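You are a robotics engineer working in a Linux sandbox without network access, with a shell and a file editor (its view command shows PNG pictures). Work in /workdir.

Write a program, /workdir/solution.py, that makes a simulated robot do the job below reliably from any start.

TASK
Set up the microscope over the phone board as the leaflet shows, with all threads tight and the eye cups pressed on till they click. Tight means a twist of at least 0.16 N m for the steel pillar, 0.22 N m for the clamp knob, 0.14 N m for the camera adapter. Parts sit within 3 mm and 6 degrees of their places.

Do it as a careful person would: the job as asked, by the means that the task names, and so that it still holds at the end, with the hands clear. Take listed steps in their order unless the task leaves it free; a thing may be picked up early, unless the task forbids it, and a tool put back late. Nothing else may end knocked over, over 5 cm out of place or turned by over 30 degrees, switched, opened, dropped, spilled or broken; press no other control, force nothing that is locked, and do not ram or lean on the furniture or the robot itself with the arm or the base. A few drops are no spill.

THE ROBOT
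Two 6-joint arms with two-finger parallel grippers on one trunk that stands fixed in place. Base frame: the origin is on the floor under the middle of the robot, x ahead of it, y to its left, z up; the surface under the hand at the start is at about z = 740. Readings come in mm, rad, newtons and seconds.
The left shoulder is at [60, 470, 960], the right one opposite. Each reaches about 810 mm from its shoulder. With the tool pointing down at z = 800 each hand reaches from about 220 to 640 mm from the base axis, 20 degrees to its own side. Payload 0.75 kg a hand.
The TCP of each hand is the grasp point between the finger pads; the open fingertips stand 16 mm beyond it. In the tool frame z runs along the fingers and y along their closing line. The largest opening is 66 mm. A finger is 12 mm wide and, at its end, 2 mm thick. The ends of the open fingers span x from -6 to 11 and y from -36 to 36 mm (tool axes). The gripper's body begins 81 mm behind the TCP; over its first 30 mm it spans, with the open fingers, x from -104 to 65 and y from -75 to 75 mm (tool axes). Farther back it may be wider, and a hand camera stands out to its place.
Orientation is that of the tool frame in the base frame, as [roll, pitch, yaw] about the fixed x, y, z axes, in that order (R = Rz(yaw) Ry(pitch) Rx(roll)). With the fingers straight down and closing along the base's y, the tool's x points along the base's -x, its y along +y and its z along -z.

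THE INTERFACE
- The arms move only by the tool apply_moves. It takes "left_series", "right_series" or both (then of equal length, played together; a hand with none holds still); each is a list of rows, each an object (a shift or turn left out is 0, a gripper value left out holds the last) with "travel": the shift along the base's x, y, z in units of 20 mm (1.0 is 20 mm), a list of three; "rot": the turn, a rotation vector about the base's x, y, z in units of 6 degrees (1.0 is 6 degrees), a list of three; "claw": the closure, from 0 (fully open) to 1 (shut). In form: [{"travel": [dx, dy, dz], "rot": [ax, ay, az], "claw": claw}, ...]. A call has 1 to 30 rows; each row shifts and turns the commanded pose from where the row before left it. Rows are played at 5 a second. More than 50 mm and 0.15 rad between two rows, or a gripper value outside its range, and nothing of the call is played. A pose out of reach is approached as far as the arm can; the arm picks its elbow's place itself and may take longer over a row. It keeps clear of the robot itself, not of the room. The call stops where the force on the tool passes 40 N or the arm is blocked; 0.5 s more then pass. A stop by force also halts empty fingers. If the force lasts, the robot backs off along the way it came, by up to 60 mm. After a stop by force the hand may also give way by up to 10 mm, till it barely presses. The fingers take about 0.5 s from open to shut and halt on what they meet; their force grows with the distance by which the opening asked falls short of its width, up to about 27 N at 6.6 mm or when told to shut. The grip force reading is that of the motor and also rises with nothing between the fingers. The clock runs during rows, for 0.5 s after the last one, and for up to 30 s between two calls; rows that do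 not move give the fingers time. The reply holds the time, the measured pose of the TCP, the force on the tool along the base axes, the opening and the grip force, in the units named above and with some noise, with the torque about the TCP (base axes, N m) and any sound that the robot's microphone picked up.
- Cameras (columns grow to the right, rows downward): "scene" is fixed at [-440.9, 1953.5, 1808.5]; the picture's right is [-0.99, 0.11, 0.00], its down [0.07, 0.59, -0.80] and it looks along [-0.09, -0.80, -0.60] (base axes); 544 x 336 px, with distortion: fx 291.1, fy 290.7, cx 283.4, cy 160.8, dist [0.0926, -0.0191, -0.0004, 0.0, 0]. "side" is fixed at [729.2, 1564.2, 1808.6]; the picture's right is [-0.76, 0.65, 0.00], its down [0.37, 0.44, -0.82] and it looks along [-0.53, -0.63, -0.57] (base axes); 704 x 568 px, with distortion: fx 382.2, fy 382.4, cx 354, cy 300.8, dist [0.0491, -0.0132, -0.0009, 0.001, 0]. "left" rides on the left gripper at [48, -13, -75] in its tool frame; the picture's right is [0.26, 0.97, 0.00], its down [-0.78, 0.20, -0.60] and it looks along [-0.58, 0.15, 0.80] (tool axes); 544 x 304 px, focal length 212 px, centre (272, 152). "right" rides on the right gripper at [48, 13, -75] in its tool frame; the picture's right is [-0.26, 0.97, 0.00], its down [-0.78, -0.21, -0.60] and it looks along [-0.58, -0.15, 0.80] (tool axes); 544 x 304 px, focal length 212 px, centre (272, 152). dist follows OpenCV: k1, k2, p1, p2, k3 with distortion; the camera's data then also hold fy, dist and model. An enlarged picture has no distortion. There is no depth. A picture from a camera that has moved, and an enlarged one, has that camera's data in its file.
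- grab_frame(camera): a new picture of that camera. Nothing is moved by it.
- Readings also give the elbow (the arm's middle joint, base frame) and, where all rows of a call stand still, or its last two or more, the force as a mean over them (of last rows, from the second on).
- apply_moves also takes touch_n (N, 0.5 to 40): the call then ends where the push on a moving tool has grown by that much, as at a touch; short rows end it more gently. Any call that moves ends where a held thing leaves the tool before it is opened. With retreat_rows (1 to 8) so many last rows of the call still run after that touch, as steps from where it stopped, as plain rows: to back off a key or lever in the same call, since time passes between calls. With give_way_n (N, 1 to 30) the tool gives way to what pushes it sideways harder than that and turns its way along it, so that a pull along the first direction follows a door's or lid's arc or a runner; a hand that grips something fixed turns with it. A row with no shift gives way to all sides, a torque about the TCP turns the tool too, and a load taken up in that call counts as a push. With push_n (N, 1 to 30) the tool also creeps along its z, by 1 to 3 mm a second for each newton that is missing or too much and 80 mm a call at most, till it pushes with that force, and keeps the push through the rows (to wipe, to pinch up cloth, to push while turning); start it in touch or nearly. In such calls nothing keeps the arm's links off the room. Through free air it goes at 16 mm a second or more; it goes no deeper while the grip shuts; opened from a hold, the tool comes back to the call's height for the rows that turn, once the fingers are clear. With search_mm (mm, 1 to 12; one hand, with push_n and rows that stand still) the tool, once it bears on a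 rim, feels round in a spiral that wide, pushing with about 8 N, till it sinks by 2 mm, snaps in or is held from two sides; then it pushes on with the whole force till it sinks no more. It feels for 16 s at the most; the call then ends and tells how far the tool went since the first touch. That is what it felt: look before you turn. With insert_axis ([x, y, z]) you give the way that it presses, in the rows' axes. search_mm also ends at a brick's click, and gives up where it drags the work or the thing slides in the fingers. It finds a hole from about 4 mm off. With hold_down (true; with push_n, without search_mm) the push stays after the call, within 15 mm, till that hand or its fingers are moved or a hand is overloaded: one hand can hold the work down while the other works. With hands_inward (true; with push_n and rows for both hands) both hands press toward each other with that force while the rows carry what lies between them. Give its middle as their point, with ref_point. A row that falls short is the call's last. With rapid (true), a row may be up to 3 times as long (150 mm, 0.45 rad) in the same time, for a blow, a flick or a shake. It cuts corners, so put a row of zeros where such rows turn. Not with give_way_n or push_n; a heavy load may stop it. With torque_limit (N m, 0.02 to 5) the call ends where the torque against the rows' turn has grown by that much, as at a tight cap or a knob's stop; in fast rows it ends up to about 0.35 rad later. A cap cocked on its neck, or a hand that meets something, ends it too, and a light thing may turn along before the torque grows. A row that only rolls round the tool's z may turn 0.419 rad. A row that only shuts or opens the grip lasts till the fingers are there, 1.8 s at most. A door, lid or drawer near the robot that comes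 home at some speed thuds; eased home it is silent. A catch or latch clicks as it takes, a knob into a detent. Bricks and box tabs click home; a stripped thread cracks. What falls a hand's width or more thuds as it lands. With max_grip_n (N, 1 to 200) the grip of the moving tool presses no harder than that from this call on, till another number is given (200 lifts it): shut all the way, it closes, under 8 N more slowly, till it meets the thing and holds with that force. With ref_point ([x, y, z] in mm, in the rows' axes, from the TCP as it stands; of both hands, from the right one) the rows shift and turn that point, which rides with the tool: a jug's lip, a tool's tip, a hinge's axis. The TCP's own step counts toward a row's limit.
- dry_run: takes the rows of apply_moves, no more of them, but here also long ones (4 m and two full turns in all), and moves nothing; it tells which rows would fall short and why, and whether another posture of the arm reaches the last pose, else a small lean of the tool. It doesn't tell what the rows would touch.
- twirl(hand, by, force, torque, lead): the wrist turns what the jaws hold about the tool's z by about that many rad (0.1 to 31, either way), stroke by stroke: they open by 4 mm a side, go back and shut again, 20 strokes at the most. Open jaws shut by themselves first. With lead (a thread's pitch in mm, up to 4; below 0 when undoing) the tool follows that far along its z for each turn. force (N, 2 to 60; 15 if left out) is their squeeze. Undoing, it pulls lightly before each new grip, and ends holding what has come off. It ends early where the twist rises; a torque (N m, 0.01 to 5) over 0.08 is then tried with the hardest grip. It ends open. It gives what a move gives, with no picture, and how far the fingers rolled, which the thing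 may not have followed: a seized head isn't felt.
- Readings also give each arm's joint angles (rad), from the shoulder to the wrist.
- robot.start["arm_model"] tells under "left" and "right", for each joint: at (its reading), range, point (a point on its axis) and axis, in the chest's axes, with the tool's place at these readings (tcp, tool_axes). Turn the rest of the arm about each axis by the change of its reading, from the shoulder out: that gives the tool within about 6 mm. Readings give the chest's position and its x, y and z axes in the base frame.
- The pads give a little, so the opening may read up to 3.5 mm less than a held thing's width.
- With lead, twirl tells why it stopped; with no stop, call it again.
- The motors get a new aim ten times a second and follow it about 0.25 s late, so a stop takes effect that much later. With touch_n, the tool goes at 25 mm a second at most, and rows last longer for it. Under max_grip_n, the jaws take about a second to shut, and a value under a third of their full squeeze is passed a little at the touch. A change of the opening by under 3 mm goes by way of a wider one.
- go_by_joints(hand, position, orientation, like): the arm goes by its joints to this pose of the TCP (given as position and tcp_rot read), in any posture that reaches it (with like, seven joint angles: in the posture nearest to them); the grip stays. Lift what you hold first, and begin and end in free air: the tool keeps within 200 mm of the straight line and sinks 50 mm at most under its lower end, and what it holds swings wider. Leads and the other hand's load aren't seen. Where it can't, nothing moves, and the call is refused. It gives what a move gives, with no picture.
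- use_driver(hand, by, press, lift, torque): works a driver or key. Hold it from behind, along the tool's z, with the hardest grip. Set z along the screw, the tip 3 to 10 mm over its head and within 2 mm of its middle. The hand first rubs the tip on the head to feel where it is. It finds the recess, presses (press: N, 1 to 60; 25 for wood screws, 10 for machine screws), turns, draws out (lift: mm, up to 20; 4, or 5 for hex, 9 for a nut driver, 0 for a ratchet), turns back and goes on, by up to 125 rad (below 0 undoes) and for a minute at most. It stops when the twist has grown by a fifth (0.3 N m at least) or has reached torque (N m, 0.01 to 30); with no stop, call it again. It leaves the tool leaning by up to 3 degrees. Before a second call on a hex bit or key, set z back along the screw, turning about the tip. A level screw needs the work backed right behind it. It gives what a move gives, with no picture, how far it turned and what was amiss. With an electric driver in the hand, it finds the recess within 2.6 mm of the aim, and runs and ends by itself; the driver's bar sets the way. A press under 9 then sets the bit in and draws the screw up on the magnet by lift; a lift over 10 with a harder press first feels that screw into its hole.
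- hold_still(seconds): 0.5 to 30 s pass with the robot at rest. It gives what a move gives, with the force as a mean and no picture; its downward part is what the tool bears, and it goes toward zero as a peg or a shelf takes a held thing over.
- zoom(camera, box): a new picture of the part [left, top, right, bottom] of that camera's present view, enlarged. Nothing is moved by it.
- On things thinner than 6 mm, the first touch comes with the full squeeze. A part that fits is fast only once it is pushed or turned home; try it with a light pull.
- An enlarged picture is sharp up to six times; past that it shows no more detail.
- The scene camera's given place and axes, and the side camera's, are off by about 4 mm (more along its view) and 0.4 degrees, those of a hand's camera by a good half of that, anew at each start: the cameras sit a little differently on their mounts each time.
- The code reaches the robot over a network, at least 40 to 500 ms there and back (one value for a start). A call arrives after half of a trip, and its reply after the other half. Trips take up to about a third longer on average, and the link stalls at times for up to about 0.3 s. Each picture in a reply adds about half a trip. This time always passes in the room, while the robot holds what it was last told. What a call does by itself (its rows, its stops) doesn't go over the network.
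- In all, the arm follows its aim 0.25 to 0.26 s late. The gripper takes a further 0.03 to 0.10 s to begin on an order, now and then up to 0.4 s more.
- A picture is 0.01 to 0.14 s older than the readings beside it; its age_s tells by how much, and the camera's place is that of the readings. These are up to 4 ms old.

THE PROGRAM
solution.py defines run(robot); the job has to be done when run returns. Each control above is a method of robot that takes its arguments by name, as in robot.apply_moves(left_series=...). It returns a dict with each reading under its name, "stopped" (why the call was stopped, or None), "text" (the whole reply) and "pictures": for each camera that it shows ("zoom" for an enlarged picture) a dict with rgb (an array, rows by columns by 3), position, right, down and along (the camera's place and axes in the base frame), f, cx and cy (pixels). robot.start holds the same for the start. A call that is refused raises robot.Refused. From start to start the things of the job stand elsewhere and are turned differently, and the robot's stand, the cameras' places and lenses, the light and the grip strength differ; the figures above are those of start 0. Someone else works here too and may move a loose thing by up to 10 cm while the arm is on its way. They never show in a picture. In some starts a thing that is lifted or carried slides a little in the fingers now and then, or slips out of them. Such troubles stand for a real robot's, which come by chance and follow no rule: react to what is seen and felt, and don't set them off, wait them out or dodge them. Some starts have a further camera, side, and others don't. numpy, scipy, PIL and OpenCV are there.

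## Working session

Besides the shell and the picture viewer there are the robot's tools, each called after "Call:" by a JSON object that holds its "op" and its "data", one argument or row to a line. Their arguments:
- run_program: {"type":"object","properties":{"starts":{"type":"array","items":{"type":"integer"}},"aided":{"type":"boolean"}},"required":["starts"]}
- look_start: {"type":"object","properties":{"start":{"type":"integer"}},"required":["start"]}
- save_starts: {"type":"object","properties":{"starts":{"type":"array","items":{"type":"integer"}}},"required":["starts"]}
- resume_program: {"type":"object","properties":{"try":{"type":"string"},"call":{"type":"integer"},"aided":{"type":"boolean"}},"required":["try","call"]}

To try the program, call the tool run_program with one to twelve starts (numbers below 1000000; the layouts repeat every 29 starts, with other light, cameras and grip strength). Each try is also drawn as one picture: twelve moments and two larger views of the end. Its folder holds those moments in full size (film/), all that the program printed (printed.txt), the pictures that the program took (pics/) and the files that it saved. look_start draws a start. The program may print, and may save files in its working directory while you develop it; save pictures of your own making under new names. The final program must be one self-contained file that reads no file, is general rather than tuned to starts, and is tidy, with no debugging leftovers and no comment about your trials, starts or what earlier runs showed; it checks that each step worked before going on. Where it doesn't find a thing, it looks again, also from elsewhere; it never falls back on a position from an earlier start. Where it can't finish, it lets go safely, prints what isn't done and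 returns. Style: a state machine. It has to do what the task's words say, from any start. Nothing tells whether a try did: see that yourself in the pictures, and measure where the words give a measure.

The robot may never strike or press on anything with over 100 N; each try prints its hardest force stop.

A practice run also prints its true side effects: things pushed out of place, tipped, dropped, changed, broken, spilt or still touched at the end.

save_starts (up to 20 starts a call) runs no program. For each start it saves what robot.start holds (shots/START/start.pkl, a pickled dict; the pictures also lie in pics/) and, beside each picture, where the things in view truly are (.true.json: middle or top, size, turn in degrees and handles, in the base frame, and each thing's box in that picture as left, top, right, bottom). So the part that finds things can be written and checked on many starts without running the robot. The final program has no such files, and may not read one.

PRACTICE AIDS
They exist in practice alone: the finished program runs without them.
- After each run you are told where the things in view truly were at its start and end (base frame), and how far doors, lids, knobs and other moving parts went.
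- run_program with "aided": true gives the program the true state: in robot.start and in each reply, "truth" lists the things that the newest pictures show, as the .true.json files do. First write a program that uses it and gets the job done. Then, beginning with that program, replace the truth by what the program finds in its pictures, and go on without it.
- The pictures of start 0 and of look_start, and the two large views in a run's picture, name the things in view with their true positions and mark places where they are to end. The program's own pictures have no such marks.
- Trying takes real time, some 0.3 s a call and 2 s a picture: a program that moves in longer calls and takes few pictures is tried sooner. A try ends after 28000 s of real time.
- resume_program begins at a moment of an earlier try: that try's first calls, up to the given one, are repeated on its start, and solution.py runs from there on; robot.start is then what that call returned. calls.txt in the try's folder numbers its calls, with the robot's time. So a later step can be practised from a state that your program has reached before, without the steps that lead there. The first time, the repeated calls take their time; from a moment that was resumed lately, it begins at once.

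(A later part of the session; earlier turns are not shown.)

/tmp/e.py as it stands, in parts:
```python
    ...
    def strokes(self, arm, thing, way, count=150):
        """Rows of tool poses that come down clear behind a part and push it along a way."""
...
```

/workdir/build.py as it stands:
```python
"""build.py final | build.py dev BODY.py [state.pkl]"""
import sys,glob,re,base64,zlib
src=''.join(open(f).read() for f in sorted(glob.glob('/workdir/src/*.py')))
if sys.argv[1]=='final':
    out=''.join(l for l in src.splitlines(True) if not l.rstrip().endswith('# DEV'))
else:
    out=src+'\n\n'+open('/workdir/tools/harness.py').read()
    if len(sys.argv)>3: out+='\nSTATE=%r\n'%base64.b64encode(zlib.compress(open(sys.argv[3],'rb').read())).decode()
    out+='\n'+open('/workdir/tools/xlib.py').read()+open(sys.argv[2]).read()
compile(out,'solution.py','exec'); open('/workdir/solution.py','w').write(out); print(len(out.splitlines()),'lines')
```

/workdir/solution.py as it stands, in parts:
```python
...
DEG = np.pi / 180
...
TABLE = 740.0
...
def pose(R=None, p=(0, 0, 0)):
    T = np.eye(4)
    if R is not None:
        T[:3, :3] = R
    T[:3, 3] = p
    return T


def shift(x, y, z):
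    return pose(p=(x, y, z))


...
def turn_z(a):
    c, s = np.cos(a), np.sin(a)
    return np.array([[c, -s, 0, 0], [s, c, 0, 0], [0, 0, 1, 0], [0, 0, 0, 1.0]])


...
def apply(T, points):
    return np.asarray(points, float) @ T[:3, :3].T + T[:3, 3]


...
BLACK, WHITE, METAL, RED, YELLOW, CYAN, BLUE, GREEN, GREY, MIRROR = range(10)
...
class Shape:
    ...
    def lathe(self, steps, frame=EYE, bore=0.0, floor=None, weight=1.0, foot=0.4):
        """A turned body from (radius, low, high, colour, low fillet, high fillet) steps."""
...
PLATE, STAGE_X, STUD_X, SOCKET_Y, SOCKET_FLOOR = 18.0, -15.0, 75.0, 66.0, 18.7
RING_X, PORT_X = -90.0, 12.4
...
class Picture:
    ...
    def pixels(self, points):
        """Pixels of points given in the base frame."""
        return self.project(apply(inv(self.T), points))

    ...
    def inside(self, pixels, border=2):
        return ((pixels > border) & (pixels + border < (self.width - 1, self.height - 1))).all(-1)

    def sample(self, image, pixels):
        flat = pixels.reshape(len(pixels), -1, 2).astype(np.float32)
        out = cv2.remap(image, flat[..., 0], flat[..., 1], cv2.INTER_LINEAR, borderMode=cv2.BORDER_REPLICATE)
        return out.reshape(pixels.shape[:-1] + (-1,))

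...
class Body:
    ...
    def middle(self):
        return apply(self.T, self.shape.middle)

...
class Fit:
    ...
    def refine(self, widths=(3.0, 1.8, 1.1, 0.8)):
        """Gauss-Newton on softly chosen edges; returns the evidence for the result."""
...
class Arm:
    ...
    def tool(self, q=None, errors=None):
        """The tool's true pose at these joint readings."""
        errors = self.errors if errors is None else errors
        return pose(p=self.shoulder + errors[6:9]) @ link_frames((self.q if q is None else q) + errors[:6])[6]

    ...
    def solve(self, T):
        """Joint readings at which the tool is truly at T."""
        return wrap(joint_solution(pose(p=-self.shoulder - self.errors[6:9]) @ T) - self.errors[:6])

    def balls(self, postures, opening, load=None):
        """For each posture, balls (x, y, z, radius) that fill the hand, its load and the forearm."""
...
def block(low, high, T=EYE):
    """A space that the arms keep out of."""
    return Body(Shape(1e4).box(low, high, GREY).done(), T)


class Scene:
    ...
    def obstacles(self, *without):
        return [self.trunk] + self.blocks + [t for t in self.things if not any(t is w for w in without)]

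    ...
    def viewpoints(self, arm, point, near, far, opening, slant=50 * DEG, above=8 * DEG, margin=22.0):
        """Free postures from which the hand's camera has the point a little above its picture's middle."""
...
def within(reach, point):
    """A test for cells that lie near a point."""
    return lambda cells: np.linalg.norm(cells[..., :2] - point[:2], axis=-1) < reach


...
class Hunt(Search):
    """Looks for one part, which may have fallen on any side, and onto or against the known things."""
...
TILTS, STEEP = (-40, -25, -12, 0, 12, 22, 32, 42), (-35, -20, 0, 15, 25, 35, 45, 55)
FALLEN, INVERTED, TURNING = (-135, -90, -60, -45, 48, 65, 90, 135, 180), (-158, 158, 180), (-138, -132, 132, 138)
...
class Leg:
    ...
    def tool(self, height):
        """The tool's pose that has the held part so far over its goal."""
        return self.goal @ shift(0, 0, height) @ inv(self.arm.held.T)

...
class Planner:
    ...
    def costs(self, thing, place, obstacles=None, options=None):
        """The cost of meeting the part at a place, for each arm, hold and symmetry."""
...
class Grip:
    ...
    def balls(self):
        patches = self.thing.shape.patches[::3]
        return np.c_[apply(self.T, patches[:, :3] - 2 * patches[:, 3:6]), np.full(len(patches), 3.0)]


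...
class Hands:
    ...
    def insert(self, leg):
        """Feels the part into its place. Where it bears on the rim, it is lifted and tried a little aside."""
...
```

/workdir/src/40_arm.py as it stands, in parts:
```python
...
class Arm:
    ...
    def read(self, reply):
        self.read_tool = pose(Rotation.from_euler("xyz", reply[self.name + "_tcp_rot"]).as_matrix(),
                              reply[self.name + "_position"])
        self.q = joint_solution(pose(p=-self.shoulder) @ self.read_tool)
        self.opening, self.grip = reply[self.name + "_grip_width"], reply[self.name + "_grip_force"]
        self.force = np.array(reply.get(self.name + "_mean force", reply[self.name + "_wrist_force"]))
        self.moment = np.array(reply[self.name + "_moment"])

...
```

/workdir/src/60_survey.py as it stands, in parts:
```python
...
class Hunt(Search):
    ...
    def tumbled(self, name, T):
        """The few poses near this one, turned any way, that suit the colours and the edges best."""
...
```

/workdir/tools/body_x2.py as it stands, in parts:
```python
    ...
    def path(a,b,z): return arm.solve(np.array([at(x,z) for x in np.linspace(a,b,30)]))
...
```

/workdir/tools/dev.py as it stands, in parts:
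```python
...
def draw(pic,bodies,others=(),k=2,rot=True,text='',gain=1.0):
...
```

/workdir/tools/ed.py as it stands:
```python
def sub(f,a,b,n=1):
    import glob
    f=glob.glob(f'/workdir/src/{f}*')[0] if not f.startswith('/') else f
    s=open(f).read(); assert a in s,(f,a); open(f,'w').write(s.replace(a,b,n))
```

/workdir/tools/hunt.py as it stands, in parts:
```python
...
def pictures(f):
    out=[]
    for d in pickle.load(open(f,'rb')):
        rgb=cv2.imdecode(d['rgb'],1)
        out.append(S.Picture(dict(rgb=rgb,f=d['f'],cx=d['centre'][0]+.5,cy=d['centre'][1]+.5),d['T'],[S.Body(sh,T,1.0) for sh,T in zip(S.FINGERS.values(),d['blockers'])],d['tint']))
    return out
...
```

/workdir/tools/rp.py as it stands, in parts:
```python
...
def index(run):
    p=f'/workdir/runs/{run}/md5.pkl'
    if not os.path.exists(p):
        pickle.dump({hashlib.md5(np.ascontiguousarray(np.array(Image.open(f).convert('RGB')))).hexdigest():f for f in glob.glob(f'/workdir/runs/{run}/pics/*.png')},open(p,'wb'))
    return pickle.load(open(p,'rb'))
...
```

```bash
cd /workdir && cat src/70_plan.py; sed -n 30,37p src/25_parts.py; sed -n 104,153p src/50_scene.py; sed -n 262,272p src/60_survey.py; grep -n "def run" -A22 src/30_vision.py
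```

```text
# --------------------------------------------------------------------------
# Planning: how to hold each part, and by which stops it gets to its place
# --------------------------------------------------------------------------

class Hold:
    """A way to hold a part: the tool's pose in the part's frame, and the width between the pads."""

    def __init__(self, point, bite, width, azimuth, tilt, dislike=0.0):
        slant = (tilt + 90) % 180 - 90
        pad = (3.6 + 3 * np.sign(slant) * (bite < 3), 0, TIP - bite)
        self.T = shift(*point) @ turn_z(azimuth * DEG) @ turn_y((180 - tilt) * DEG) @ shift(*-np.array(pad))
        self.point, self.pad, self.width, self.tilt = np.array(point, float), shift(*pad), width, tilt
        self.opening = min(OPEN, width + 18, 1.6 * width)
        self.cost, self.firm = (slant / 25 if bite < 3 else tilt / 70) ** 2 + 0.6 * (tilt < 0) + dislike, dislike < 2


def holds(name, *ways):
    """Those of the given ways at which the hand fits round the part."""
    every = [Hold(point, bite, width, azimuth, tilt, *more) for point, bite, width, azimuths, tilts, *more in ways
             for azimuth in azimuths for tilt in tilts]

    def fits(hold):
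        finger = np.vstack([FINGER_BALLS + (0, width / 2 + 0.6, 0, 0) for width in (hold.width, hold.opening)])
        balls = np.vstack([finger, finger * (1, -1, 1, 1), PALM_BALLS, (48, 0, -80, 28)])
        return (SHAPES[name].distance(apply(hold.T, balls[:, :3])) > balls[:, 3]).all()
    return [hold for hold in every if fits(hold)]


TILTS, STEEP = (-40, -25, -12, 0, 12, 22, 32, 42), (-35, -20, 0, 15, 25, 35, 45, 55)
FALLEN, INVERTED, TURNING = (-135, -90, -60, -45, 48, 65, 90, 135, 180), (-158, 158, 180), (-138, -132, 132, 138)
EITHER_SIDE = (-25, 0, 25, 155, 180, -155)
HOLDS = {name: holds(name, *ways) for name, ways in {
    "stage mat": [((0, 0, 3), 1.5, 56, [90], TILTS), ((0, 0, 5), 1.5, 56, [90], INVERTED, 2.0)]
    + [((0, y, 5), 1.5, 56, [90], TURNING, 2.0) for y in (30, -30)]
    + [((0, y, 4), 1.5, 56, [90], EITHER_SIDE, 4.0) for y in (28, -28)],
    "phone board": [((0, 0, 1.4), 1.2, 26, [90, 270], TILTS), ((0, 0, 2.2), 1.2, 26, [90, 270], INVERTED, 2.0)]
    + [((0, y, 2.2), 1.2, 26, [90, 270], TURNING, 2.0) for y in (19, -19)]
    + [((0, y, 1.6), 1.2, 26, [90, 270], EITHER_SIDE, 4.0) for y in (21, -21)]
    + [((0, 0, 1.6), 1.2, 58, [0, 180], EITHER_SIDE, 4.0)],
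    "spot lamp": [((0, 0, 38), 4, 13.8, (68, 78, 90, 102, 112, 248, 258, 270, 282, 292),
                   (-90, -70, -42, 35, 50, 70, 90)),
                  ((0, 0, 28), 3.2, 13.8, (68, 80, 90, 100, 112, 248, 260, 270, 280, 292), (-58, -50, 50, 60)),
                  ((0, 0, 38), 4, 13.8, [*range(-50, 51, 10), *range(130, 231, 10)], (-55, -42, 50, 70)),
                  ((0, 0, 38), 4, 13.8, (75, 90, 105, 255, 270, 285), (-130, -110, 110, 130), 2.0),
                  ((0, 0, 23), 3.5, 13.8, (75, 90, 105, 255, 270, 285), (-130, -110, -90, 90, 110, 130), 2.0),
                  ((0, 0, 38), 4, 13.8, range(-160, 181, 20), (-110, -90, 90, 110), 4.0),
                  ((0, 0, 53), 4, 13.8, range(-150, 181, 30), (-110, -90, 90, 110), 4.0)],
    "steel pillar": [((0, 0, 85), 10, 28, [0], (33, 39, 45, 52)), ((0, 0, 140), 6, 19.9, [0], (0, 30, 55, 63, 70), 2.0),
                     ((0, 0, 146), 6, 19.9, [0], (77, 85), 2.0),
                     ((0, 0, 68), 6, 28, [0], (-135, -120, -90, -60, -45, 60, 75, 90, 120, 135), 2.0)],
    "red collar": [((0, 0, 12), 7, 36, [0], STEEP), ((0, 0, 12), 5, 36, [0], FALLEN, 2.0)],
    "focus arm": [((-14, 0, 30), 5, 32, [0, 180], TILTS + (50, 56)),
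                  ((0, 0, 24), 9, 36, [-30, -15, 15, 30, 150, 165, 195, 210], TILTS, 1.9),
                  ((-14, 0, 19), 4, 32, [0, 180], FALLEN, 2.0), ((0, 0, 16), 5, 36, [0, 180], (-135, -125, 125, 135), 2.0)]
    + [((-37, y, 22), 7, 30, [90, 270], (-25, 22, 42, 90), 6.0) for y in (27.5, -27.5)],
    "brass washer": [((0, 0, 2.2), 1.3, 32, [0], TILTS)],
    "clamp knob": [((0, 0, 15.5), 5, 39.6, [0], STEEP), ((0, 0, 16), 4, 39.6, [0], FALLEN, 2.0)],
    "microscope head": [((14, 0, 80), 10, 55.2, [0, 180], TILTS), ((PORT_X, 0, 103.5), 4, 25.8, range(0, 360, 30), TILTS),
                        ((0, 0, 34), 6, 49.6, range(0, 360, 45), (-90, 65, 90, 130), 2.0),
                        ((14, 0, 74), 8, 55.2, [0, 180], FALLEN, 2.0)],
    "camera adapter": [((0, 0, 19), 8, 30, [0], STEEP), ((0, 0, 19), 5, 30, [0], FALLEN, 2.0)],
    "blue camera": [((0, 0, 34), 8, 38, [0], STEEP), ((0, 0, 34), 5, 38, [0], FALLEN, 2.0)],
    "eyepiece": [((0, 0, 33), 7, 30, [0], STEEP), ((0, 0, 33), 5, 30, [0], FALLEN, 2.0)],
    "eye cup": [((0, 0, 12), 3.5, 36, [0], TILTS), ((0, 0, 11), 3.5, 36, [0], FALLEN, 2.0)],
}.items()}
GUIDES = holds("microscope head", ((14, 0, 80), 10, 55.2, [0, 180], TILTS),
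               ((PORT_X, 0, 125), 8, 30, range(0, 360, 15), (60, 68, 76, 84), 2.0))
SPIN = 15 * DEG
BACK = 45.0


def tipped(name):
    """Poses on one edge from which an overturned part, once let go, sinks onto its foot; each with its cost."""
    low, high = SHAPES[name].low, SHAPES[name].high
    if name == "focus arm":
        ways = [(turn_y(a * DEG), shift(high[0] if a > 0 else low[0], 0, 0), a) for a in (-58, -40, 25, 45)]
    else:
        ways = [(turn_x(a * DEG), shift(0, low[1] if a > 0 else high[1], 0), a) for a in (-72, -62, 62, 72)]
    return [(edge @ turn @ inv(edge), abs(a) / 20) for turn, edge, a in ways]


def symmetries(name):
    turns = np.arange(24) * SPIN if name in ROUND else [0, np.pi] if name == "stage mat" else [0]
    return np.array([turn_z(a) for a in turns])


class Place:
    """Where a part may rest: on the table, or on a host from which it comes free `rise` mm higher,
    but for a thin `tip`. A thread takes it at the height `catch`. From a place where it cannot
    stand, the part sinks to the place `then`."""

    def __init__(self, seat, host=None, rise=0.0, tip=0.0, catch=0.0, pitch=0.0, twist=0.0, click=False):
        self.seat, self.host, self.rise, self.over = seat, host, rise, rise + tip + 16
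        self.catch, self.pitch, self.twist, self.click = catch, pitch, twist, click
        self.then, self.cost = self, 2.0 * bool(host)

    @property
    def T(self):
        return self.host.T @ self.seat if self.host else self.seat

    @property
    def shallow(self):
        return self.rise < 4

    def lifted(self, height):
        """The change of pose that draws a part off this place."""
        return pose(p=height * (self.T[:3, 2] if self.host else UP))


class Leg:
    """One carry. `pick` and `put` are the turns about its own axis at which the part is met. Its `goal`
    starts where the place was `sighted`; `gap` is the room that the hand has there, and `entry` is the
    tool's pose over it."""

    def __init__(self, thing, arm, hold, source, pick, target, put):
        self.thing, self.arm, self.hold = thing, arm, hold
        self.source, self.pick, self.target, self.put = source, pick, target, put
        self.goal = self.sighted = target.T @ put
        self.gap, self.tries, self.fast = 0.0, 0, not (target.twist or target.click)
        self.entry = self.stroke = None

    def tool(self, height):
        """The tool's pose that has the held part so far over its goal."""
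        return self.goal @ shift(0, 0, height) @ inv(self.arm.held.T)

    def foot(self):
        """Where the held part is, seen from its goal."""
        return (inv(self.goal) @ self.arm.tool() @ self.arm.held.T)[:3, 3]

    def comply(self):
        """Moves the goal most of the way to where the place has pushed and tilted the part."""
        level = shift(0, 0, self.foot()[2])
        miss = offset(self.goal @ level, self.arm.tool() @ self.arm.held.T)
        self.goal = self.goal @ level @ nudge(miss * (0.6, 0.6, 0, 0.3, 0.3, 0)) @ inv(level)


def swings(scene, arm, thing, hold, seat, catch):
    """From each of 72 turns round a thread's axis: how far the hand can swing clockwise, and how far back."""
    turns, free = np.array([turn_z(k * SPIN / 3) for k in range(72)]), np.ones(72, bool)
    for height in (0, catch):
        q = arm.solve(seat @ shift(0, 0, height) @ turns @ hold.T)
        free &= (leeway(q) > 0.12) & (abs(q - np.roll(q, 1, 0)).max(1) < 0.45)
        free &= scene.gaps(*arm.balls(q, hold.opening), scene.obstacles(thing)).min(0) > 2
    return [np.cumprod([np.roll(free, way * k) for k in range(1, 37)], axis=0).sum(0) * SPIN / 3 for way in (1, -1)]


class Planner:
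    STOP = 5.0

    def __init__(self, rig, scene):
        self.arms, self.scene, self.failures, self.daring = rig.arms, scene, [], 0

    def awkwardness(self, arm, tools, opening, obstacles, weight=0.0):
        """A cost for each row of tool poses; infinite where one is out of reach or in the way of something.
        The more `daring`, the narrower are the margins."""
        q = arm.solve(tools)
        free = leeway(q).min(1)
        good = (free > 0.06 - 0.015 * self.daring) & (abs(np.diff(q, axis=1)).max((1, 2)) < 1.3)
        cost = np.where(good, 4 * np.exp(-np.maximum(free, -0.1) / 0.13), np.inf)
        cost += 170 * np.maximum(strain(q[:, 1], weight) - HARD, 0)
        if good.any():
            gaps = self.scene.gaps(*arm.balls(q[good].reshape(-1, 6), opening), obstacles)
            gaps = gaps.reshape(len(gaps), good.sum(), -1).min(2)
            tightness = 3 * np.exp(-np.maximum(gaps, 0) / 6) - 4 * np.minimum(gaps, 0)
            cost[good] += np.where(gaps > -2 - 0.6 * self.daring, tightness, np.inf).sum(0)
        for failed, T in self.failures:
            cost += 6 * (failed is arm) * (abs(tools[:, 0] - T) * (1, 1, 1, 0.015) < 0.3).all((1, 2))
        return cost

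    def costs(self, thing, place, obstacles=None, options=None):
        """The cost of meeting the part at a place, for each arm, hold and symmetry."""
        obstacles = obstacles or self.scene.obstacles(thing)
        options, turns = options or HOLDS[thing.name], symmetries(thing.name)
        tools = place.T @ turns @ np.array([hold.T for hold in options])[:, None]
        tools = np.stack([tools @ shift(0, 0, -BACK), tools, place.lifted(place.over + 9) @ tools], 2)
        costs = np.zeros((len(self.arms),) + tools.shape[:2])
        for opening in {hold.opening for hold in options}:
            same = np.array([hold.opening == opening for hold in options])
            for k, arm in enumerate(self.arms):
                cost = self.awkwardness(arm, tools[same].reshape(-1, 3, 4, 4), opening, obstacles, thing.weight)
                costs[k, same] = cost.reshape(-1, len(turns))
        return costs

    def ends(self, thing, target):
        """Like costs, but for building the part in: that takes a firm hold, and room to swing for a thread."""
        costs = self.costs(thing, target) + np.array([0, 2.0])[:, None, None]
        costs[:, [not hold.firm for hold in HOLDS[thing.name]]] = np.inf
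        for k, h in zip(*np.nonzero(np.isfinite(costs.min(2)) & bool(target.twist))):
            swing = swings(self.scene, self.arms[k], thing, HOLDS[thing.name][h], target.T, target.catch)[0][::3]
            costs[k, h] += np.where(swing < 40 * DEG, np.inf, 12 / np.clip(swing, 0.1, 3) - 4)
        return costs

    def aside(self, leg, bare):
        """A leg that takes the held part to the handiest free spot on the table, or else back."""
        actual, k = copy.copy(leg.hold), self.arms.index(leg.arm)
        actual.T = inv(leg.arm.held.T)
        places = [place for place in self.stops(leg.thing, bare, [leg.arm], leg.thing.name in ROUND) if not place.host]
        for hold in (actual, leg.hold):
            costs = np.array([self.costs(leg.thing, place, options=[hold])[k, 0] + place.cost for place in places])
            if np.isfinite(costs).any():
                stop, turn = np.unravel_index(costs.argmin(), costs.shape)
                return Leg(leg.thing, leg.arm, leg.hold, leg.source, leg.pick, places[stop],
                           symmetries(leg.thing.name)[turn])
        if leg.source.host:
            raise Trouble(f"there is nowhere to put the {leg.thing.name} down")
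        return Leg(leg.thing, leg.arm, leg.hold, leg.source, leg.pick, leg.source, leg.pick)

    def guide(self, head, target):
        """The handiest way to grip the mounted head and move it to its place."""
        def cost(way):
            arm, hold = way
            tools = np.array([[head.T @ hold.T @ shift(0, 0, -back) for back in (BACK, BACK / 2, 0)]])
            return self.awkwardness(arm, tools, hold.opening, self.scene.obstacles(head))[0] + hold.cost
        arm, hold = min(itertools.product(self.arms, GUIDES), key=cost)
        if not np.isfinite(cost((arm, hold))):
            raise Trouble("the head cannot be gripped")
        note("guide", arm.name, hold.width, hold.tilt, GUIDES.index(hold), cost((arm, hold)))  # DEV
        return Leg(head, arm, hold, Place(head.seat, head.host, 44), EYE, target, EYE)

    def shove(self, thing):
        """A leg on which the shut fingers push a part that cannot be gripped to a freer, nearer place."""
        scene, obstacles, options = self.scene, self.scene.obstacles(thing), []
        points = apply(thing.T, thing.shape.patches[::5, :3])
        for arm, angle in itertools.product(self.arms, range(0, 360, 20)):
            way = turn_z(angle * DEG)[:3, 0]
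            room = scene.gaps(points + np.arange(0, 31, 5)[:, None, None] * way + 4 * UP, 0.0, obstacles)
            strokes = self.strokes(arm, thing, way)
            if len(strokes) and room.min() > min(room[:, 0].min(), 0) - 0.5:
                costs = self.awkwardness(arm, strokes, 0, obstacles)
                room = scene.gaps(points[:, None] + 30 * way + 15 * UP, 0.0, obstacles).min(0)
                remote = abs(norm(thing.middle + 30 * way - arm.shoulder) - 520)
                options.append((costs.min() + 30 * np.exp(-room / 10).mean() + remote / 15, arm, strokes[costs.argmin()]))
                note("shove", arm.name, angle, costs.min(), options[-1][0])  # DEV
        cost, arm, stroke = min(options, key=lambda option: option[0], default=(np.inf, None, None))
        if not np.isfinite(cost):
            raise Trouble(f"the {thing.name} can neither be gripped nor pushed")
        leg = Leg(thing, arm, HOLDS[thing.name][0], Place(thing.T), EYE, Place(thing.T), EYE)
        leg.stroke = stroke
        return leg

    def strokes(self, arm, thing, way, count=150):
        """Rows of tool poses that come down clear behind a part and push it along a way."""
        points, normals = apply(thing.T, thing.shape.patches[:, :3]), thing.shape.patches[:, 3:6] @ thing.T[:3, :3].T
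        central = abs(np.cross(points - thing.middle, way)[:, 2]) < thing.shape.size / 3
        starts, draw = np.tile(EYE, (count, 1, 1)), self.scene.random
        angles = draw.uniform((-np.pi, np.pi - 0.7, -np.pi), np.pi, (count, 3))
        starts[:, :3, :3] = Rotation.from_euler("ZYZ", angles).as_matrix()
        starts[:, :3, 3] = draw.choice(points[np.argsort(normals @ way - central)[:len(points) // 15]], count) - 14 * way
        starts = starts @ shift(-3.6, 0, 1.5 - TIP)
        tools = np.stack([starts @ shift(0, 0, -BACK)] + [pose(p=d * way) @ starts for d in range(0, 45, 11)], 1)
        gaps = [self.scene.gaps(*arm.balls(arm.solve(tools[:, k]), 0), [thing])[-1] for k in (0, 1)]
        return tools[np.min(gaps, axis=0) > 2]

    def stops(self, thing, bare, arms, wide=False):
        """Places where the part may be put down on its way, in reach of the given arms; a `wide` choice
        has more of them, and tighter ones."""
        count, least = (24, 10) if wide else (12 if thing.name in ROUND else 7, 16)
        rest = LYING[int(thing.T[2, 1] < 0)] if thing.name == "spot lamp" else EYE
        turns = [0] if thing.name in ROUND else range(0, 180 if thing.name == "stage mat" else 360, 30)
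        rests = resting(thing.name, [rest], turns)
        if thing.name in ROUND and thing.T[2, 2] < 0.5:
            rests = np.vstack([rests] + [resting(thing.name, [T], range(0, 360, 45) if lying(T) else [0])
                                         for T in toppled(thing.name)])
        elif thing.T[2, :3] @ rest[2, :3] < 0.8:
            lies = [max(toppled(thing.name), key=lambda T: T[2, :3] @ thing.T[2, :3])]
            lies += toppled(thing.name)[:1] * bool(thing.name == "microscope head" and thing.T[2, 2] < -0.5)
            rests = np.vstack([rests, resting(thing.name, lies, range(0, 360, 45))])
        reach = np.max([np.linalg.norm(bare - arm.shoulder, axis=1) for arm in arms], axis=0)
        bare, reach = bare[reach < 730], reach[reach < 730]
        patches, others = thing.shape.patches[::5, :3], self.scene.obstacles(thing)
        room = np.array([self.scene.gaps(bare[:, None] + apply(T, patches), 0.0, others)[1:].min(0, initial=Scene.FAR)
                         for T in rests])
        merit = np.minimum(room.max(0), 40) - 0.15 * abs(reach - 520) - 0.5 * np.maximum(280 - bare[:, 0], 0)
        merit[room.max(0) < least] = -np.inf
        places = []
        for _ in range(count):
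            if merit.max(initial=-np.inf) > -np.inf:
                k = merit.argmax()
                merit[np.linalg.norm(bare - bare[k], axis=1) < 45] = -np.inf
                places += [Place(pose(p=bare[k]) @ T) for T in rests[room[:, k] >= least]]
        if thing.name in ("stage mat", "phone board", "focus arm") and thing.T[2, 2] < 0.5:
            upright = [place for place in places if place.T[2, 2] > 0.99][:72]
            for flat, (change, cost) in itertools.product(upright, tipped(thing.name)):
                places.append(Place(flat.T @ change))
                places[-1].then, places[-1].cost = flat, cost
        if thing.name == "spot lamp":
            base = self.scene.base
            for y in (SOCKET_Y, -SOCKET_Y):
                seat = shift(STAGE_X, y, SOCKET_FLOOR)
                if not any(t.host is base and t is not thing and norm(t.seat[:3, 3] - seat[:3, 3]) < 5
                           for t in self.scene.things):
                    places += [Place(seat @ turn_z(a * np.pi / 2), base, 15.3) for a in range(4)]
        return places

    def plan(self, thing, source, target, bare, direct=None, wide=False):
        """The cost and the first leg of the cheapest way from the source to the target.
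        `direct` says whether the part must, or must not, get there in one carry."""
        own = np.array([hold.cost for hold in HOLDS[thing.name]]) + np.array([[0.0], [0.3]])
        at_source, at_target = self.costs(thing, source), self.ends(thing, target)
        picks, puts = at_source.min(2) + own, at_target.min(2) + own
        places, costs = [target], [at_target]
        roundabout = (picks + puts - own).min() > puts.min() + self.STOP + 2
        if np.isfinite(picks.min()) and not direct and (roundabout or direct is False):
            arms = [self.arms[ends.min(1).argmin()] for ends in (picks, puts)]
            places += self.stops(thing, bare, arms, wide) + (self.stops(thing, bare, arms[1:]) if wide else [])
            costs += [self.costs(thing, place) + place.cost for place in places[1:]]
        least = np.array([cost.min(2) for cost in costs]).reshape(len(places), -1)
        hops = np.array([(least[places.index(place.then)] + least + own.ravel()).min(1) for place in places]) + self.STOP
        onward = np.r_[0, np.full(len(places) - 1, np.inf)]
        for _ in range(3):
            onward = np.minimum(onward, (hops + onward).min(1))
        totals = picks.ravel() + least + onward[:, None]
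        if direct is False:
            totals[0] = np.inf
        if totals.min() > 30 and not (direct or wide):
            return self.plan(thing, source, target, bare, direct, True)
        stop, way = np.unravel_index(totals.argmin(), totals.shape)
        k, h = np.unravel_index(way, own.shape)
        turns = symmetries(thing.name)
        leg = Leg(thing, self.arms[k], HOLDS[thing.name][h], source, turns[at_source[k, h].argmin()],
                  places[stop], turns[costs[stop][k, h].argmin()])
        leg.info = ("plan", thing.name, self.arms[k].name, "tilt", HOLDS[thing.name][h].tilt, "hold", h, "total", totals.min(), "pick", at_source[k, h].min(), "put", costs[stop][k, h].min(), "stop", stop, places[stop].T[:3, 3])  # DEV
        return totals.min(), leg

def base_shape():
    s = Shape(2.0).box((-107.5, -85, 0), (107.5, 85, PLATE), WHITE, corner=14, fillet=2, foot=0.2)
    add_rims(s, shift(STAGE_X, 0, PLATE), 28.7, 44.8, 3.0, 3.0, 22.6, BLACK, 0.6)
    for y in (SOCKET_Y, -SOCKET_Y):
        add_socket(s, shift(STAGE_X, y, PLATE), 9.1, 5.2, 16.0, BLACK)
    return s.lathe([(5, PLATE, PLATE + 11.7, METAL, 0, 1), (3.9, PLATE + 11.7, PLATE + 14.2, METAL)], shift(STUD_X, 0, 0), weight=0.5)

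            need = np.maximum(tight + growth * away, np.minimum(tight + 0.2 * away, -4)).min(1).clip(max=margin)
            return all((self.room(arm, way[part], opening) > need[part]).all()
                       for part in (slice(2, None, 6), slice(None)) if len(way[part]))

        def near(q, reach):
            steps = self.random.normal(size=(14, 6)) * (0.4, 0.4, 0.5, 0.5, 0.5, 0.5) + (0, -0.7, 0, 0, 0, 0)
            exits = arm.solve(np.array([arm.tool(q) @ shift(0, 0, -250 * reach), shift(0, 0, 250 * reach) @ arm.tool(q)]))
            options = np.vstack([exits[abs(exits - q).max(1) < 1], q + reach * steps])
            return [v for v in np.clip(options, LOWEST + 0.1, HIGHEST - 0.1) if free(q, v)]

        for growth in (0.12, 0.05, 0.01):
            if free(start, target):
                return [target]
            firsts, lasts, tried = [start], [target], {(0, 0)}
            for reach in (0.15, 0.3, 0.5, 0.8, 0.4, 1.1):
                firsts, lasts = firsts + near(start, reach), lasts + near(target, reach)
                pairs = sorted(set(itertools.product(range(len(firsts)), range(len(lasts)))) - tried,
                               key=lambda p: (length(start, firsts[p[0]]) + length(firsts[p[0]], lasts[p[1]])
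                                              + length(lasts[p[1]], target)))
                for i, j in pairs[::max(1, len(pairs) // 40)]:
                    tried.add((i, j))
                    if free(firsts[i], lasts[j]):
                        return [firsts[i]] * (i > 0) + [lasts[j]] * (j > 0) + [target]
        raise Trouble(f"there is no free way for the {arm.name} arm")

    def go(self, arm, target, opening=None):
        """Takes the arm to a posture, once the other one is out of the way."""
        for other in arm.rig.arms:
            if other is not arm:
                self.park(other)
        arm.parked = False
        arm.travel(self.route(arm, target, opening), opening)
        arm.sync()

    def park(self, arm):
        if not arm.parked:
            arm.travel(self.route(arm, arm.home))
            arm.sync()
            arm.parked = True

    def viewpoints(self, arm, point, near, far, opening, slant=50 * DEG, above=8 * DEG, margin=22.0):
        """Free postures from which the hand's camera has the point a little above its picture's middle."""
        count, draw = 4000, self.random.uniform
        angles = np.c_[draw(-np.pi, np.pi, count), np.pi - slant * np.sqrt(draw(0, 1, count)), draw(-np.pi, np.pi, count)]
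        cameras = np.tile(EYE, (count, 1, 1))
        cameras[:, :3, :3] = Rotation.from_euler("ZYZ", angles).as_matrix()
        cameras[:, :3, 3] = point - cameras[:, :3, 2] * draw(near, far, (count, 1))
        postures = arm.solve(cameras @ turn_x(-above) @ inv(arm.mount()))
        postures = postures[(leeway(postures) > 0.2) & (abs(postures[:, 3]) < 1.9) & (postures[:, 4] < 1.7)][:400]
        return postures[self.room(arm, postures, opening) > margin] if len(postures) else postures
        """The likeliest pose of the part at each of about so many places, after so many tries there,
        as a thing with the share of its edges that show; the best first. The hinted poses are tried first."""
        shape, lies = SHAPES[name], [EYE] * (name == "phone board") + toppled(name)
        groups = [RESTS[name]] + [resting(name, [T], FULL if lying(T) or name not in ROUND else [0]) for T in lies]
        poses = [T for rests in groups for _, T, _ in self.candidates(name, rests, where, count)]
        options = [(T, False) for T in poses] + [(self.polish(name, T, True), True) for T in poses]
        options.sort(key=lambda option: -self.score(name, option[0][None])[0] * (1 - 0.1 * option[1]))
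        options = [(T, False) for T in hints] + [(T, True) for hint in hints for T in self.tumbled(name, hint)] + options
        flips = [pose(p=shape.middle) @ turn(np.pi) @ pose(p=-shape.middle) for turn in (turn_x, turn_y, turn_z)]
        flips, found = flips[:3 if name in LOPSIDED else name not in REVERSIBLE], []
        flips = flips[:2] + QUARTERS[1:] if name == "spot lamp" else flips
389:    def run(self, tries=3):
390-        """Searches each unknown in turn, then refines all of them together."""
391-        best = -np.inf
392-        for k, unknown in enumerate(self.unknowns):
393-            before, results = [u.T for u in self.unknowns], []
394-            for T in self.search(k, tries):
395-                for u, old in zip(self.unknowns, before):
396-                    u.place(old)
397-                unknown.place(T)
398-                alone = Fit(self.pictures, self.bodies, [unknown], self.solids)
399-                results.append((alone.refine((2.5, 1.2)), unknown.T))
400-            unknown.place(max(results, key=lambda r: r[0])[1])
401-        return max(best, self.refine((1.8, 1.1, 0.8)))
402-
403-    def share(self, *bodies):
404-        """The share of the bodies' expected edges that the pictures show."""
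405-        got, total = np.sum([self.support.get(id(body), (0.0, 0.0)) for body in bodies], axis=0)
406-        return got / (total + 3)
```

```bash
cd /workdir && cp -r src /tmp/src_before_tidy && cat > /tmp/t1.py <<'EOF'
import sys; sys.path.insert(0,'/workdir/tools')
from ed import sub
sub('25','''    return s.lathe([(5, PLATE, PLATE + 11.7, METAL, 0, 1), (3.9, PLATE + 11.7, PLATE + 14.2, METAL)], shift(STUD_X, 0, 0), weight=0.5)''',
'''    stud = [(5, PLATE, PLATE + 11.7, METAL, 0, 1), (3.9, PLATE + 11.7, PLATE + 14.2, METAL)]
    return s.lathe(stud, shift(STUD_X, 0, 0), weight=0.5)''')
sub('50','''            exits = arm.solve(np.array([arm.tool(q) @ shift(0, 0, -250 * reach), shift(0, 0, 250 * reach) @ arm.tool(q)]))''',
'''            tool = arm.tool(q)
            exits = arm.solve(np.array([tool @ shift(0, 0, -250 * reach), shift(0, 0, 250 * reach) @ tool]))''')
sub('50','''        angles = np.c_[draw(-np.pi, np.pi, count), np.pi - slant * np.sqrt(draw(0, 1, count)), draw(-np.pi, np.pi, count)]''',
'''        angles = np.c_[draw(-np.pi, np.pi, count), np.pi - slant * np.sqrt(draw(0, 1, count)),
                       draw(-np.pi, np.pi, count)]''')
sub('60','''        options = [(T, False) for T in hints] + [(T, True) for hint in hints for T in self.tumbled(name, hint)] + options''',
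'''        options[:0] = [(T, False) for T in hints] + [(T, True) for hint in hints for T in self.tumbled(name, hint)]''')
sub('70','''                  ((-14, 0, 19), 4, 32, [0, 180], FALLEN, 2.0), ((0, 0, 16), 5, 36, [0, 180], (-135, -125, 125, 135), 2.0)]''',
'''                  ((-14, 0, 19), 4, 32, [0, 180], FALLEN, 2.0),
                  ((0, 0, 16), 5, 36, [0, 180], (-135, -125, 125, 135), 2.0)]''')
sub('70','''    "microscope head": [((14, 0, 80), 10, 55.2, [0, 180], TILTS), ((PORT_X, 0, 103.5), 4, 25.8, range(0, 360, 30), TILTS),''',
'''    "microscope head": [((14, 0, 80), 10, 55.2, [0, 180], TILTS),
                        ((PORT_X, 0, 103.5), 4, 25.8, range(0, 360, 30), TILTS),''')
sub('70','''                options.append((costs.min() + 30 * np.exp(-room / 10).mean() + remote / 15, arm, strokes[costs.argmin()]))''',
'''                cost = costs.min() + 30 * np.exp(-room / 10).mean() + remote / 15
                options.append((cost, arm, strokes[costs.argmin()]))''')
sub('70','''        starts[:, :3, 3] = draw.choice(points[np.argsort(normals @ way - central)[:len(points) // 15]], count) - 14 * way''',
'''        behind = points[np.argsort(normals @ way - central)[:len(points) // 15]]
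        starts[:, :3, 3] = draw.choice(behind, count) - 14 * way''')
sub('70','''        hops = np.array([(least[places.index(place.then)] + least + own.ravel()).min(1) for place in places]) + self.STOP''',
'''        hops = np.array([(least[places.index(place.then)] + least + own.ravel()).min(1) + self.STOP
                         for place in places])''')
sub('70','''    tool's pose over it."""''','''    tool's pose over it. A leg on which the part is only pushed has the tool's poses as its `stroke`."""''')
sub('80','''            way = arm.solve(np.array([pose(p=d * apply(turn_z(angle * DEG), inward)) @ start for d in range(0, 170, 6)]))''',
'''            along = apply(turn_z(angle * DEG), inward)
            way = arm.solve(np.array([pose(p=d * along) @ start for d in range(0, 170, 6)]))''')
sub('80','''                gaps = self.scene.gaps(*arm.balls(way, arm.opening, arm.held.balls()), self.scene.obstacles(arm.held.thing))''',
'''                balls = arm.balls(way, arm.opening, arm.held.balls())
                gaps = self.scene.gaps(*balls, self.scene.obstacles(arm.held.thing))''')
sub('90','''                postures = np.vstack([self.scene.viewpoints(arm, t, 280, 400, 0, 45 * DEG, 22 * DEG)[:40] for t in targets])''',
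'''                postures = np.vstack([self.scene.viewpoints(arm, target, 280, 400, 0, 45 * DEG, 22 * DEG)[:40]
                                      for target in targets])''')
sub('90','''            good &= (local[:, 2] > 50) & lens.inside(pixels, 8) & (lens.sample(lens.clear * 1.0, pixels[:, None] / 2)[:, 0, 0] > 0.9)''',
'''            good &= (local[:, 2] > 50) & lens.inside(pixels, 8)
            good &= lens.sample(lens.clear * 1.0, pixels[:, None] / 2)[:, 0, 0] > 0.9''')
sub('90','''        scene.blocks = blocks + [block((-125, -125, 0), (125, 125, top if top > 85 else 45), shift(*thing.middle[:2], TABLE))]''',
'''        unknown = block((-125, -125, 0), (125, 125, top if top > 85 else 45), shift(*thing.middle[:2], TABLE))
        scene.blocks = blocks + [unknown]''')
sub('90','''            suspects = Hunt(pictures, scene.things, self.edges).suspects(thing.name, within(reach + 30, thing.middle), 3, 4)''',
'''            where = within(reach + 30, thing.middle)
            suspects = Hunt(pictures, scene.things, self.edges).suspects(thing.name, where, 3, 4)''')
sub('30','''        best = -np.inf
        for k, unknown in enumerate(self.unknowns):
            before, results''','''        for k, unknown in enumerate(self.unknowns):
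            before, results''')
sub('30','''        return max(best, self.refine((1.8, 1.1, 0.8)))''','''        return self.refine((1.8, 1.1, 0.8))''')
EOF
python3 /tmp/t1.py && awk 'length>120 && !/# DEV$/ {print FILENAME":"FNR": "length}' src/*; python3 build.py final && cp solution.py /tmp/final_v1.py && grep -nE "note\(|truth|DEV|save_survey|\.info" solution.py | head; python3 -m pyflakes solution.py 2>&1 | head; cat tools/smoke.py | head -40; sed -n 1,40p solution.py
```

```text
3105 lines
781:        self.T, self.start, self.info = T, T, np.linalg.inv(cov)
891:        prior = block_diag(*[u.info for u in self.unknowns])
python3.13: No module named pyflakes
"""smoke.py RUN: advances each saved state of a run once, offline, to catch crashes"""
from rp import *
import time,traceback,io,contextlib
run=sys.argv[1]; every=int(sys.argv[2]) if len(sys.argv)>2 else 1
fs=sorted(glob.glob('/workdir/runs/%s/state_*'%run.replace('_','_start'))); seen={}
for f in fs:
    c,tag=re.search(r'state_(\d+)_(.*)\.pkl',f).groups(); seen[tag]=seen.get(tag,0)+1
    if tag in('find_base','calibrate','survey') or (seen[tag]-1)%every: continue
    job=at(run,int(c),True); job=S.restore(open(f,'rb').read())
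    try:
        with contextlib.redirect_stdout(io.StringIO()): steps(job,1)
    except Exception: print(c,tag,traceback.format_exc()[-400:])
print(seen)
import contextlib
import copy
import functools
import itertools
from collections import Counter

import cv2
import numpy as np
from scipy.linalg import block_diag
from scipy.spatial import ConvexHull
from scipy.spatial.transform import Rotation

# --------------------------------------------------------------------------
# Poses (4 x 4, mm) and small pose changes (shift, rotation vector)
# --------------------------------------------------------------------------

DEG = np.pi / 180
EYE = np.eye(4)
UP = np.array([0.0, 0.0, 1.0])
TABLE = 740.0


def unit(v):
    v = np.asarray(v, float)
    return v / np.maximum(np.linalg.norm(v, axis=-1, keepdims=True), 1e-12)


def norm(v):
    return float(np.linalg.norm(v))


def wrap(angle):
    return (angle + np.pi) % (2 * np.pi) - np.pi


def rotation(vector):
    return cv2.Rodrigues(np.asarray(vector, float))[0]


def rotvec(R):
```

```bash
cd /workdir && python3 - <<'EOF'
p='/workdir/src/10_geometry.py'
s=open(p).read()
doc='''"""Sets up the stereo microscope over the phone board, step by step as the leaflet shows.

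The hand cameras are calibrated on the stand's base, and the parts are found on the table by fitting
models of their edges to the pictures. Each part is then taken, measured in the hand, felt into its
place, screwed tight or pressed on where that is asked, and looked at again. `Job` is the state machine.
"""

'''
assert not s.startswith('"""')
open(p,'w').write(doc+s)
EOF
bash tools/new.sh 'lambda j: False' && cat tools/harness.py | head -70
```

```text
3270 lines
# ---------------------------------------------------------------- development harness
import pickle, time, zlib, base64, io, traceback, hashlib
np.set_printoptions(precision=2, suppress=True, linewidth=200)
class Dev:
    robot = None; count = 0; t0 = time.process_time(); shots = 0; quiet = False; dir = ''; state = ''
def overlay(fit, text=''):
    ims = []
    for pic in fit.pictures[:4]:
        im = (255 * (pic.rgb[..., ::-1] / 255.) ** 0.7).astype(np.uint8)
        for b in fit.bodies:
            x, px, n, w, _ = pic.outline(b, fit.solids)
            if len(x) == 0: continue
            pl, cl = pic.crossings(px, n, 3); hit = (cl * np.exp(-0.5 * (pl / 1.2) ** 2)).max(1)
            for p, h in zip(px, hit):
                cv2.circle(im, tuple(np.round(p * 16).astype(int).tolist()), 12, (0, 255, 0) if h > 0.35 else (0, 0, 255), -1, cv2.LINE_AA, 4)
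        ims.append(im[::-1, ::-1].copy())
    im = np.vstack(ims); cv2.putText(im, text[:70], (3, 14), 0, 0.45, (0, 255, 255), 1)
    return im
def fmt(a):
    if isinstance(a, (float, np.floating)): return '%.2f' % a
    return str(a).replace('\n', ' ')
def note(*args, fit=None):
    text = ' '.join(fmt(a) for a in args)
    tag = ''
    if fit is not None and not Dev.quiet:
        Dev.shots += 1; tag = 'f%03d ' % Dev.shots
        cv2.imwrite(Dev.dir + 'f%03d.jpg' % Dev.shots, overlay(fit, tag + text), [cv2.IMWRITE_JPEG_QUALITY, 88])
    with open(Dev.dir + 'notes.txt', 'a') as f:
        f.write('[%d %.0fs cpu%.0f] %s%s\n' % (Dev.count, Dev.robot.time if Dev.robot else 0, time.process_time() - Dev.t0, tag, text))
class Logged:
    def __init__(self, robot):
        self._r, self.Refused, self.start, self.time, self.truth = robot, robot.Refused, robot.start, 0, []
        Dev.robot = self; self._log('start', {}, robot.start)
    def _log(self, name, kw, r):
        if isinstance(r, dict):
            self.time = r.get('time_s', self.time); self.truth = r.get('truth', self.truth)
            r = dict(r); r['pictures'] = {k: {**p, 'rgb': hashlib.md5(np.ascontiguousarray(p['rgb'])).hexdigest()} for k, p in r.get('pictures', {}).items()}
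        with open(Dev.dir + 'calls.pkl', 'ab') as f: pickle.dump((name, kw, r), f)
    def __getattr__(self, name):
        def call(**kw):
            Dev.count += 1
            try: r = getattr(self._r, name)(**kw)
            except self.Refused as e:
                self._log(name, kw, str(e)); note('REFUSED', name, str(e)[:200]); raise
            self._log(name, kw, r)
            known = ('stops so far', 'time_s', 'position', 'tcp_rot', 'force', 'moment', 'grip_width', 'joint angles', 'elbow', 'chest axes', 'joints allow', 'head pan')
            odd = [l for l in r['text'].split('\n') if not any(k in l.split(':')[0] for k in known)]
            if name not in ('zoom', 'grab_frame') and (odd or r['stopped']): note('REPLY', name, r['stopped'], ' | '.join(odd)[:400])
            return r
        return call
class Packer(pickle.Pickler):
    def persistent_id(self, o):
        if isinstance(o, Logged): return 'robot'
        if isinstance(o, Shape):
            for k, s in SHAPES.items():
                if s is o: return 'shape:' + k
        if isinstance(o, Picture): return 'none'
        if isinstance(o, type) and globals().get(o.__name__) is o and o.__module__ == Dev.__module__: return 'class:' + o.__name__
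class Unpacker(pickle.Unpickler):
    def persistent_load(self, k):
        if k == 'robot': return Dev.robot
        if k == 'none': return None
        return SHAPES[k[6:]] if k.startswith('shape:') else globals()[k[6:]]
def log_move(arm, way, load, push, rows):
    with open(Dev.dir + 'moves.pkl', 'ab') as f: pickle.dump(dict(n=Dev.count, arm=arm.name, goal=arm.goal, aim=arm.aim, q=arm.q, way=way, load=load, push=push, rows=rows, trim=arm.trim, state=Dev.state), f)
def save_survey(pictures):
    pickle.dump([dict(rgb=cv2.imencode('.png',p.rgb)[1],T=p.T,f=p.f,centre=p.centre,tint=p.tint,blockers=[b.T for b in p.blockers]) for p in pictures],open(Dev.dir+'survey%04d.pkl'%Dev.count,'wb'))
def checkpoint(state, tag):
    Dev.state = tag
    with open(Dev.dir + 'state_%04d_%s.pkl' % (Dev.count, tag.replace(' ', '_')), 'wb') as f: Packer(f).dump((Dev.count, state))
```

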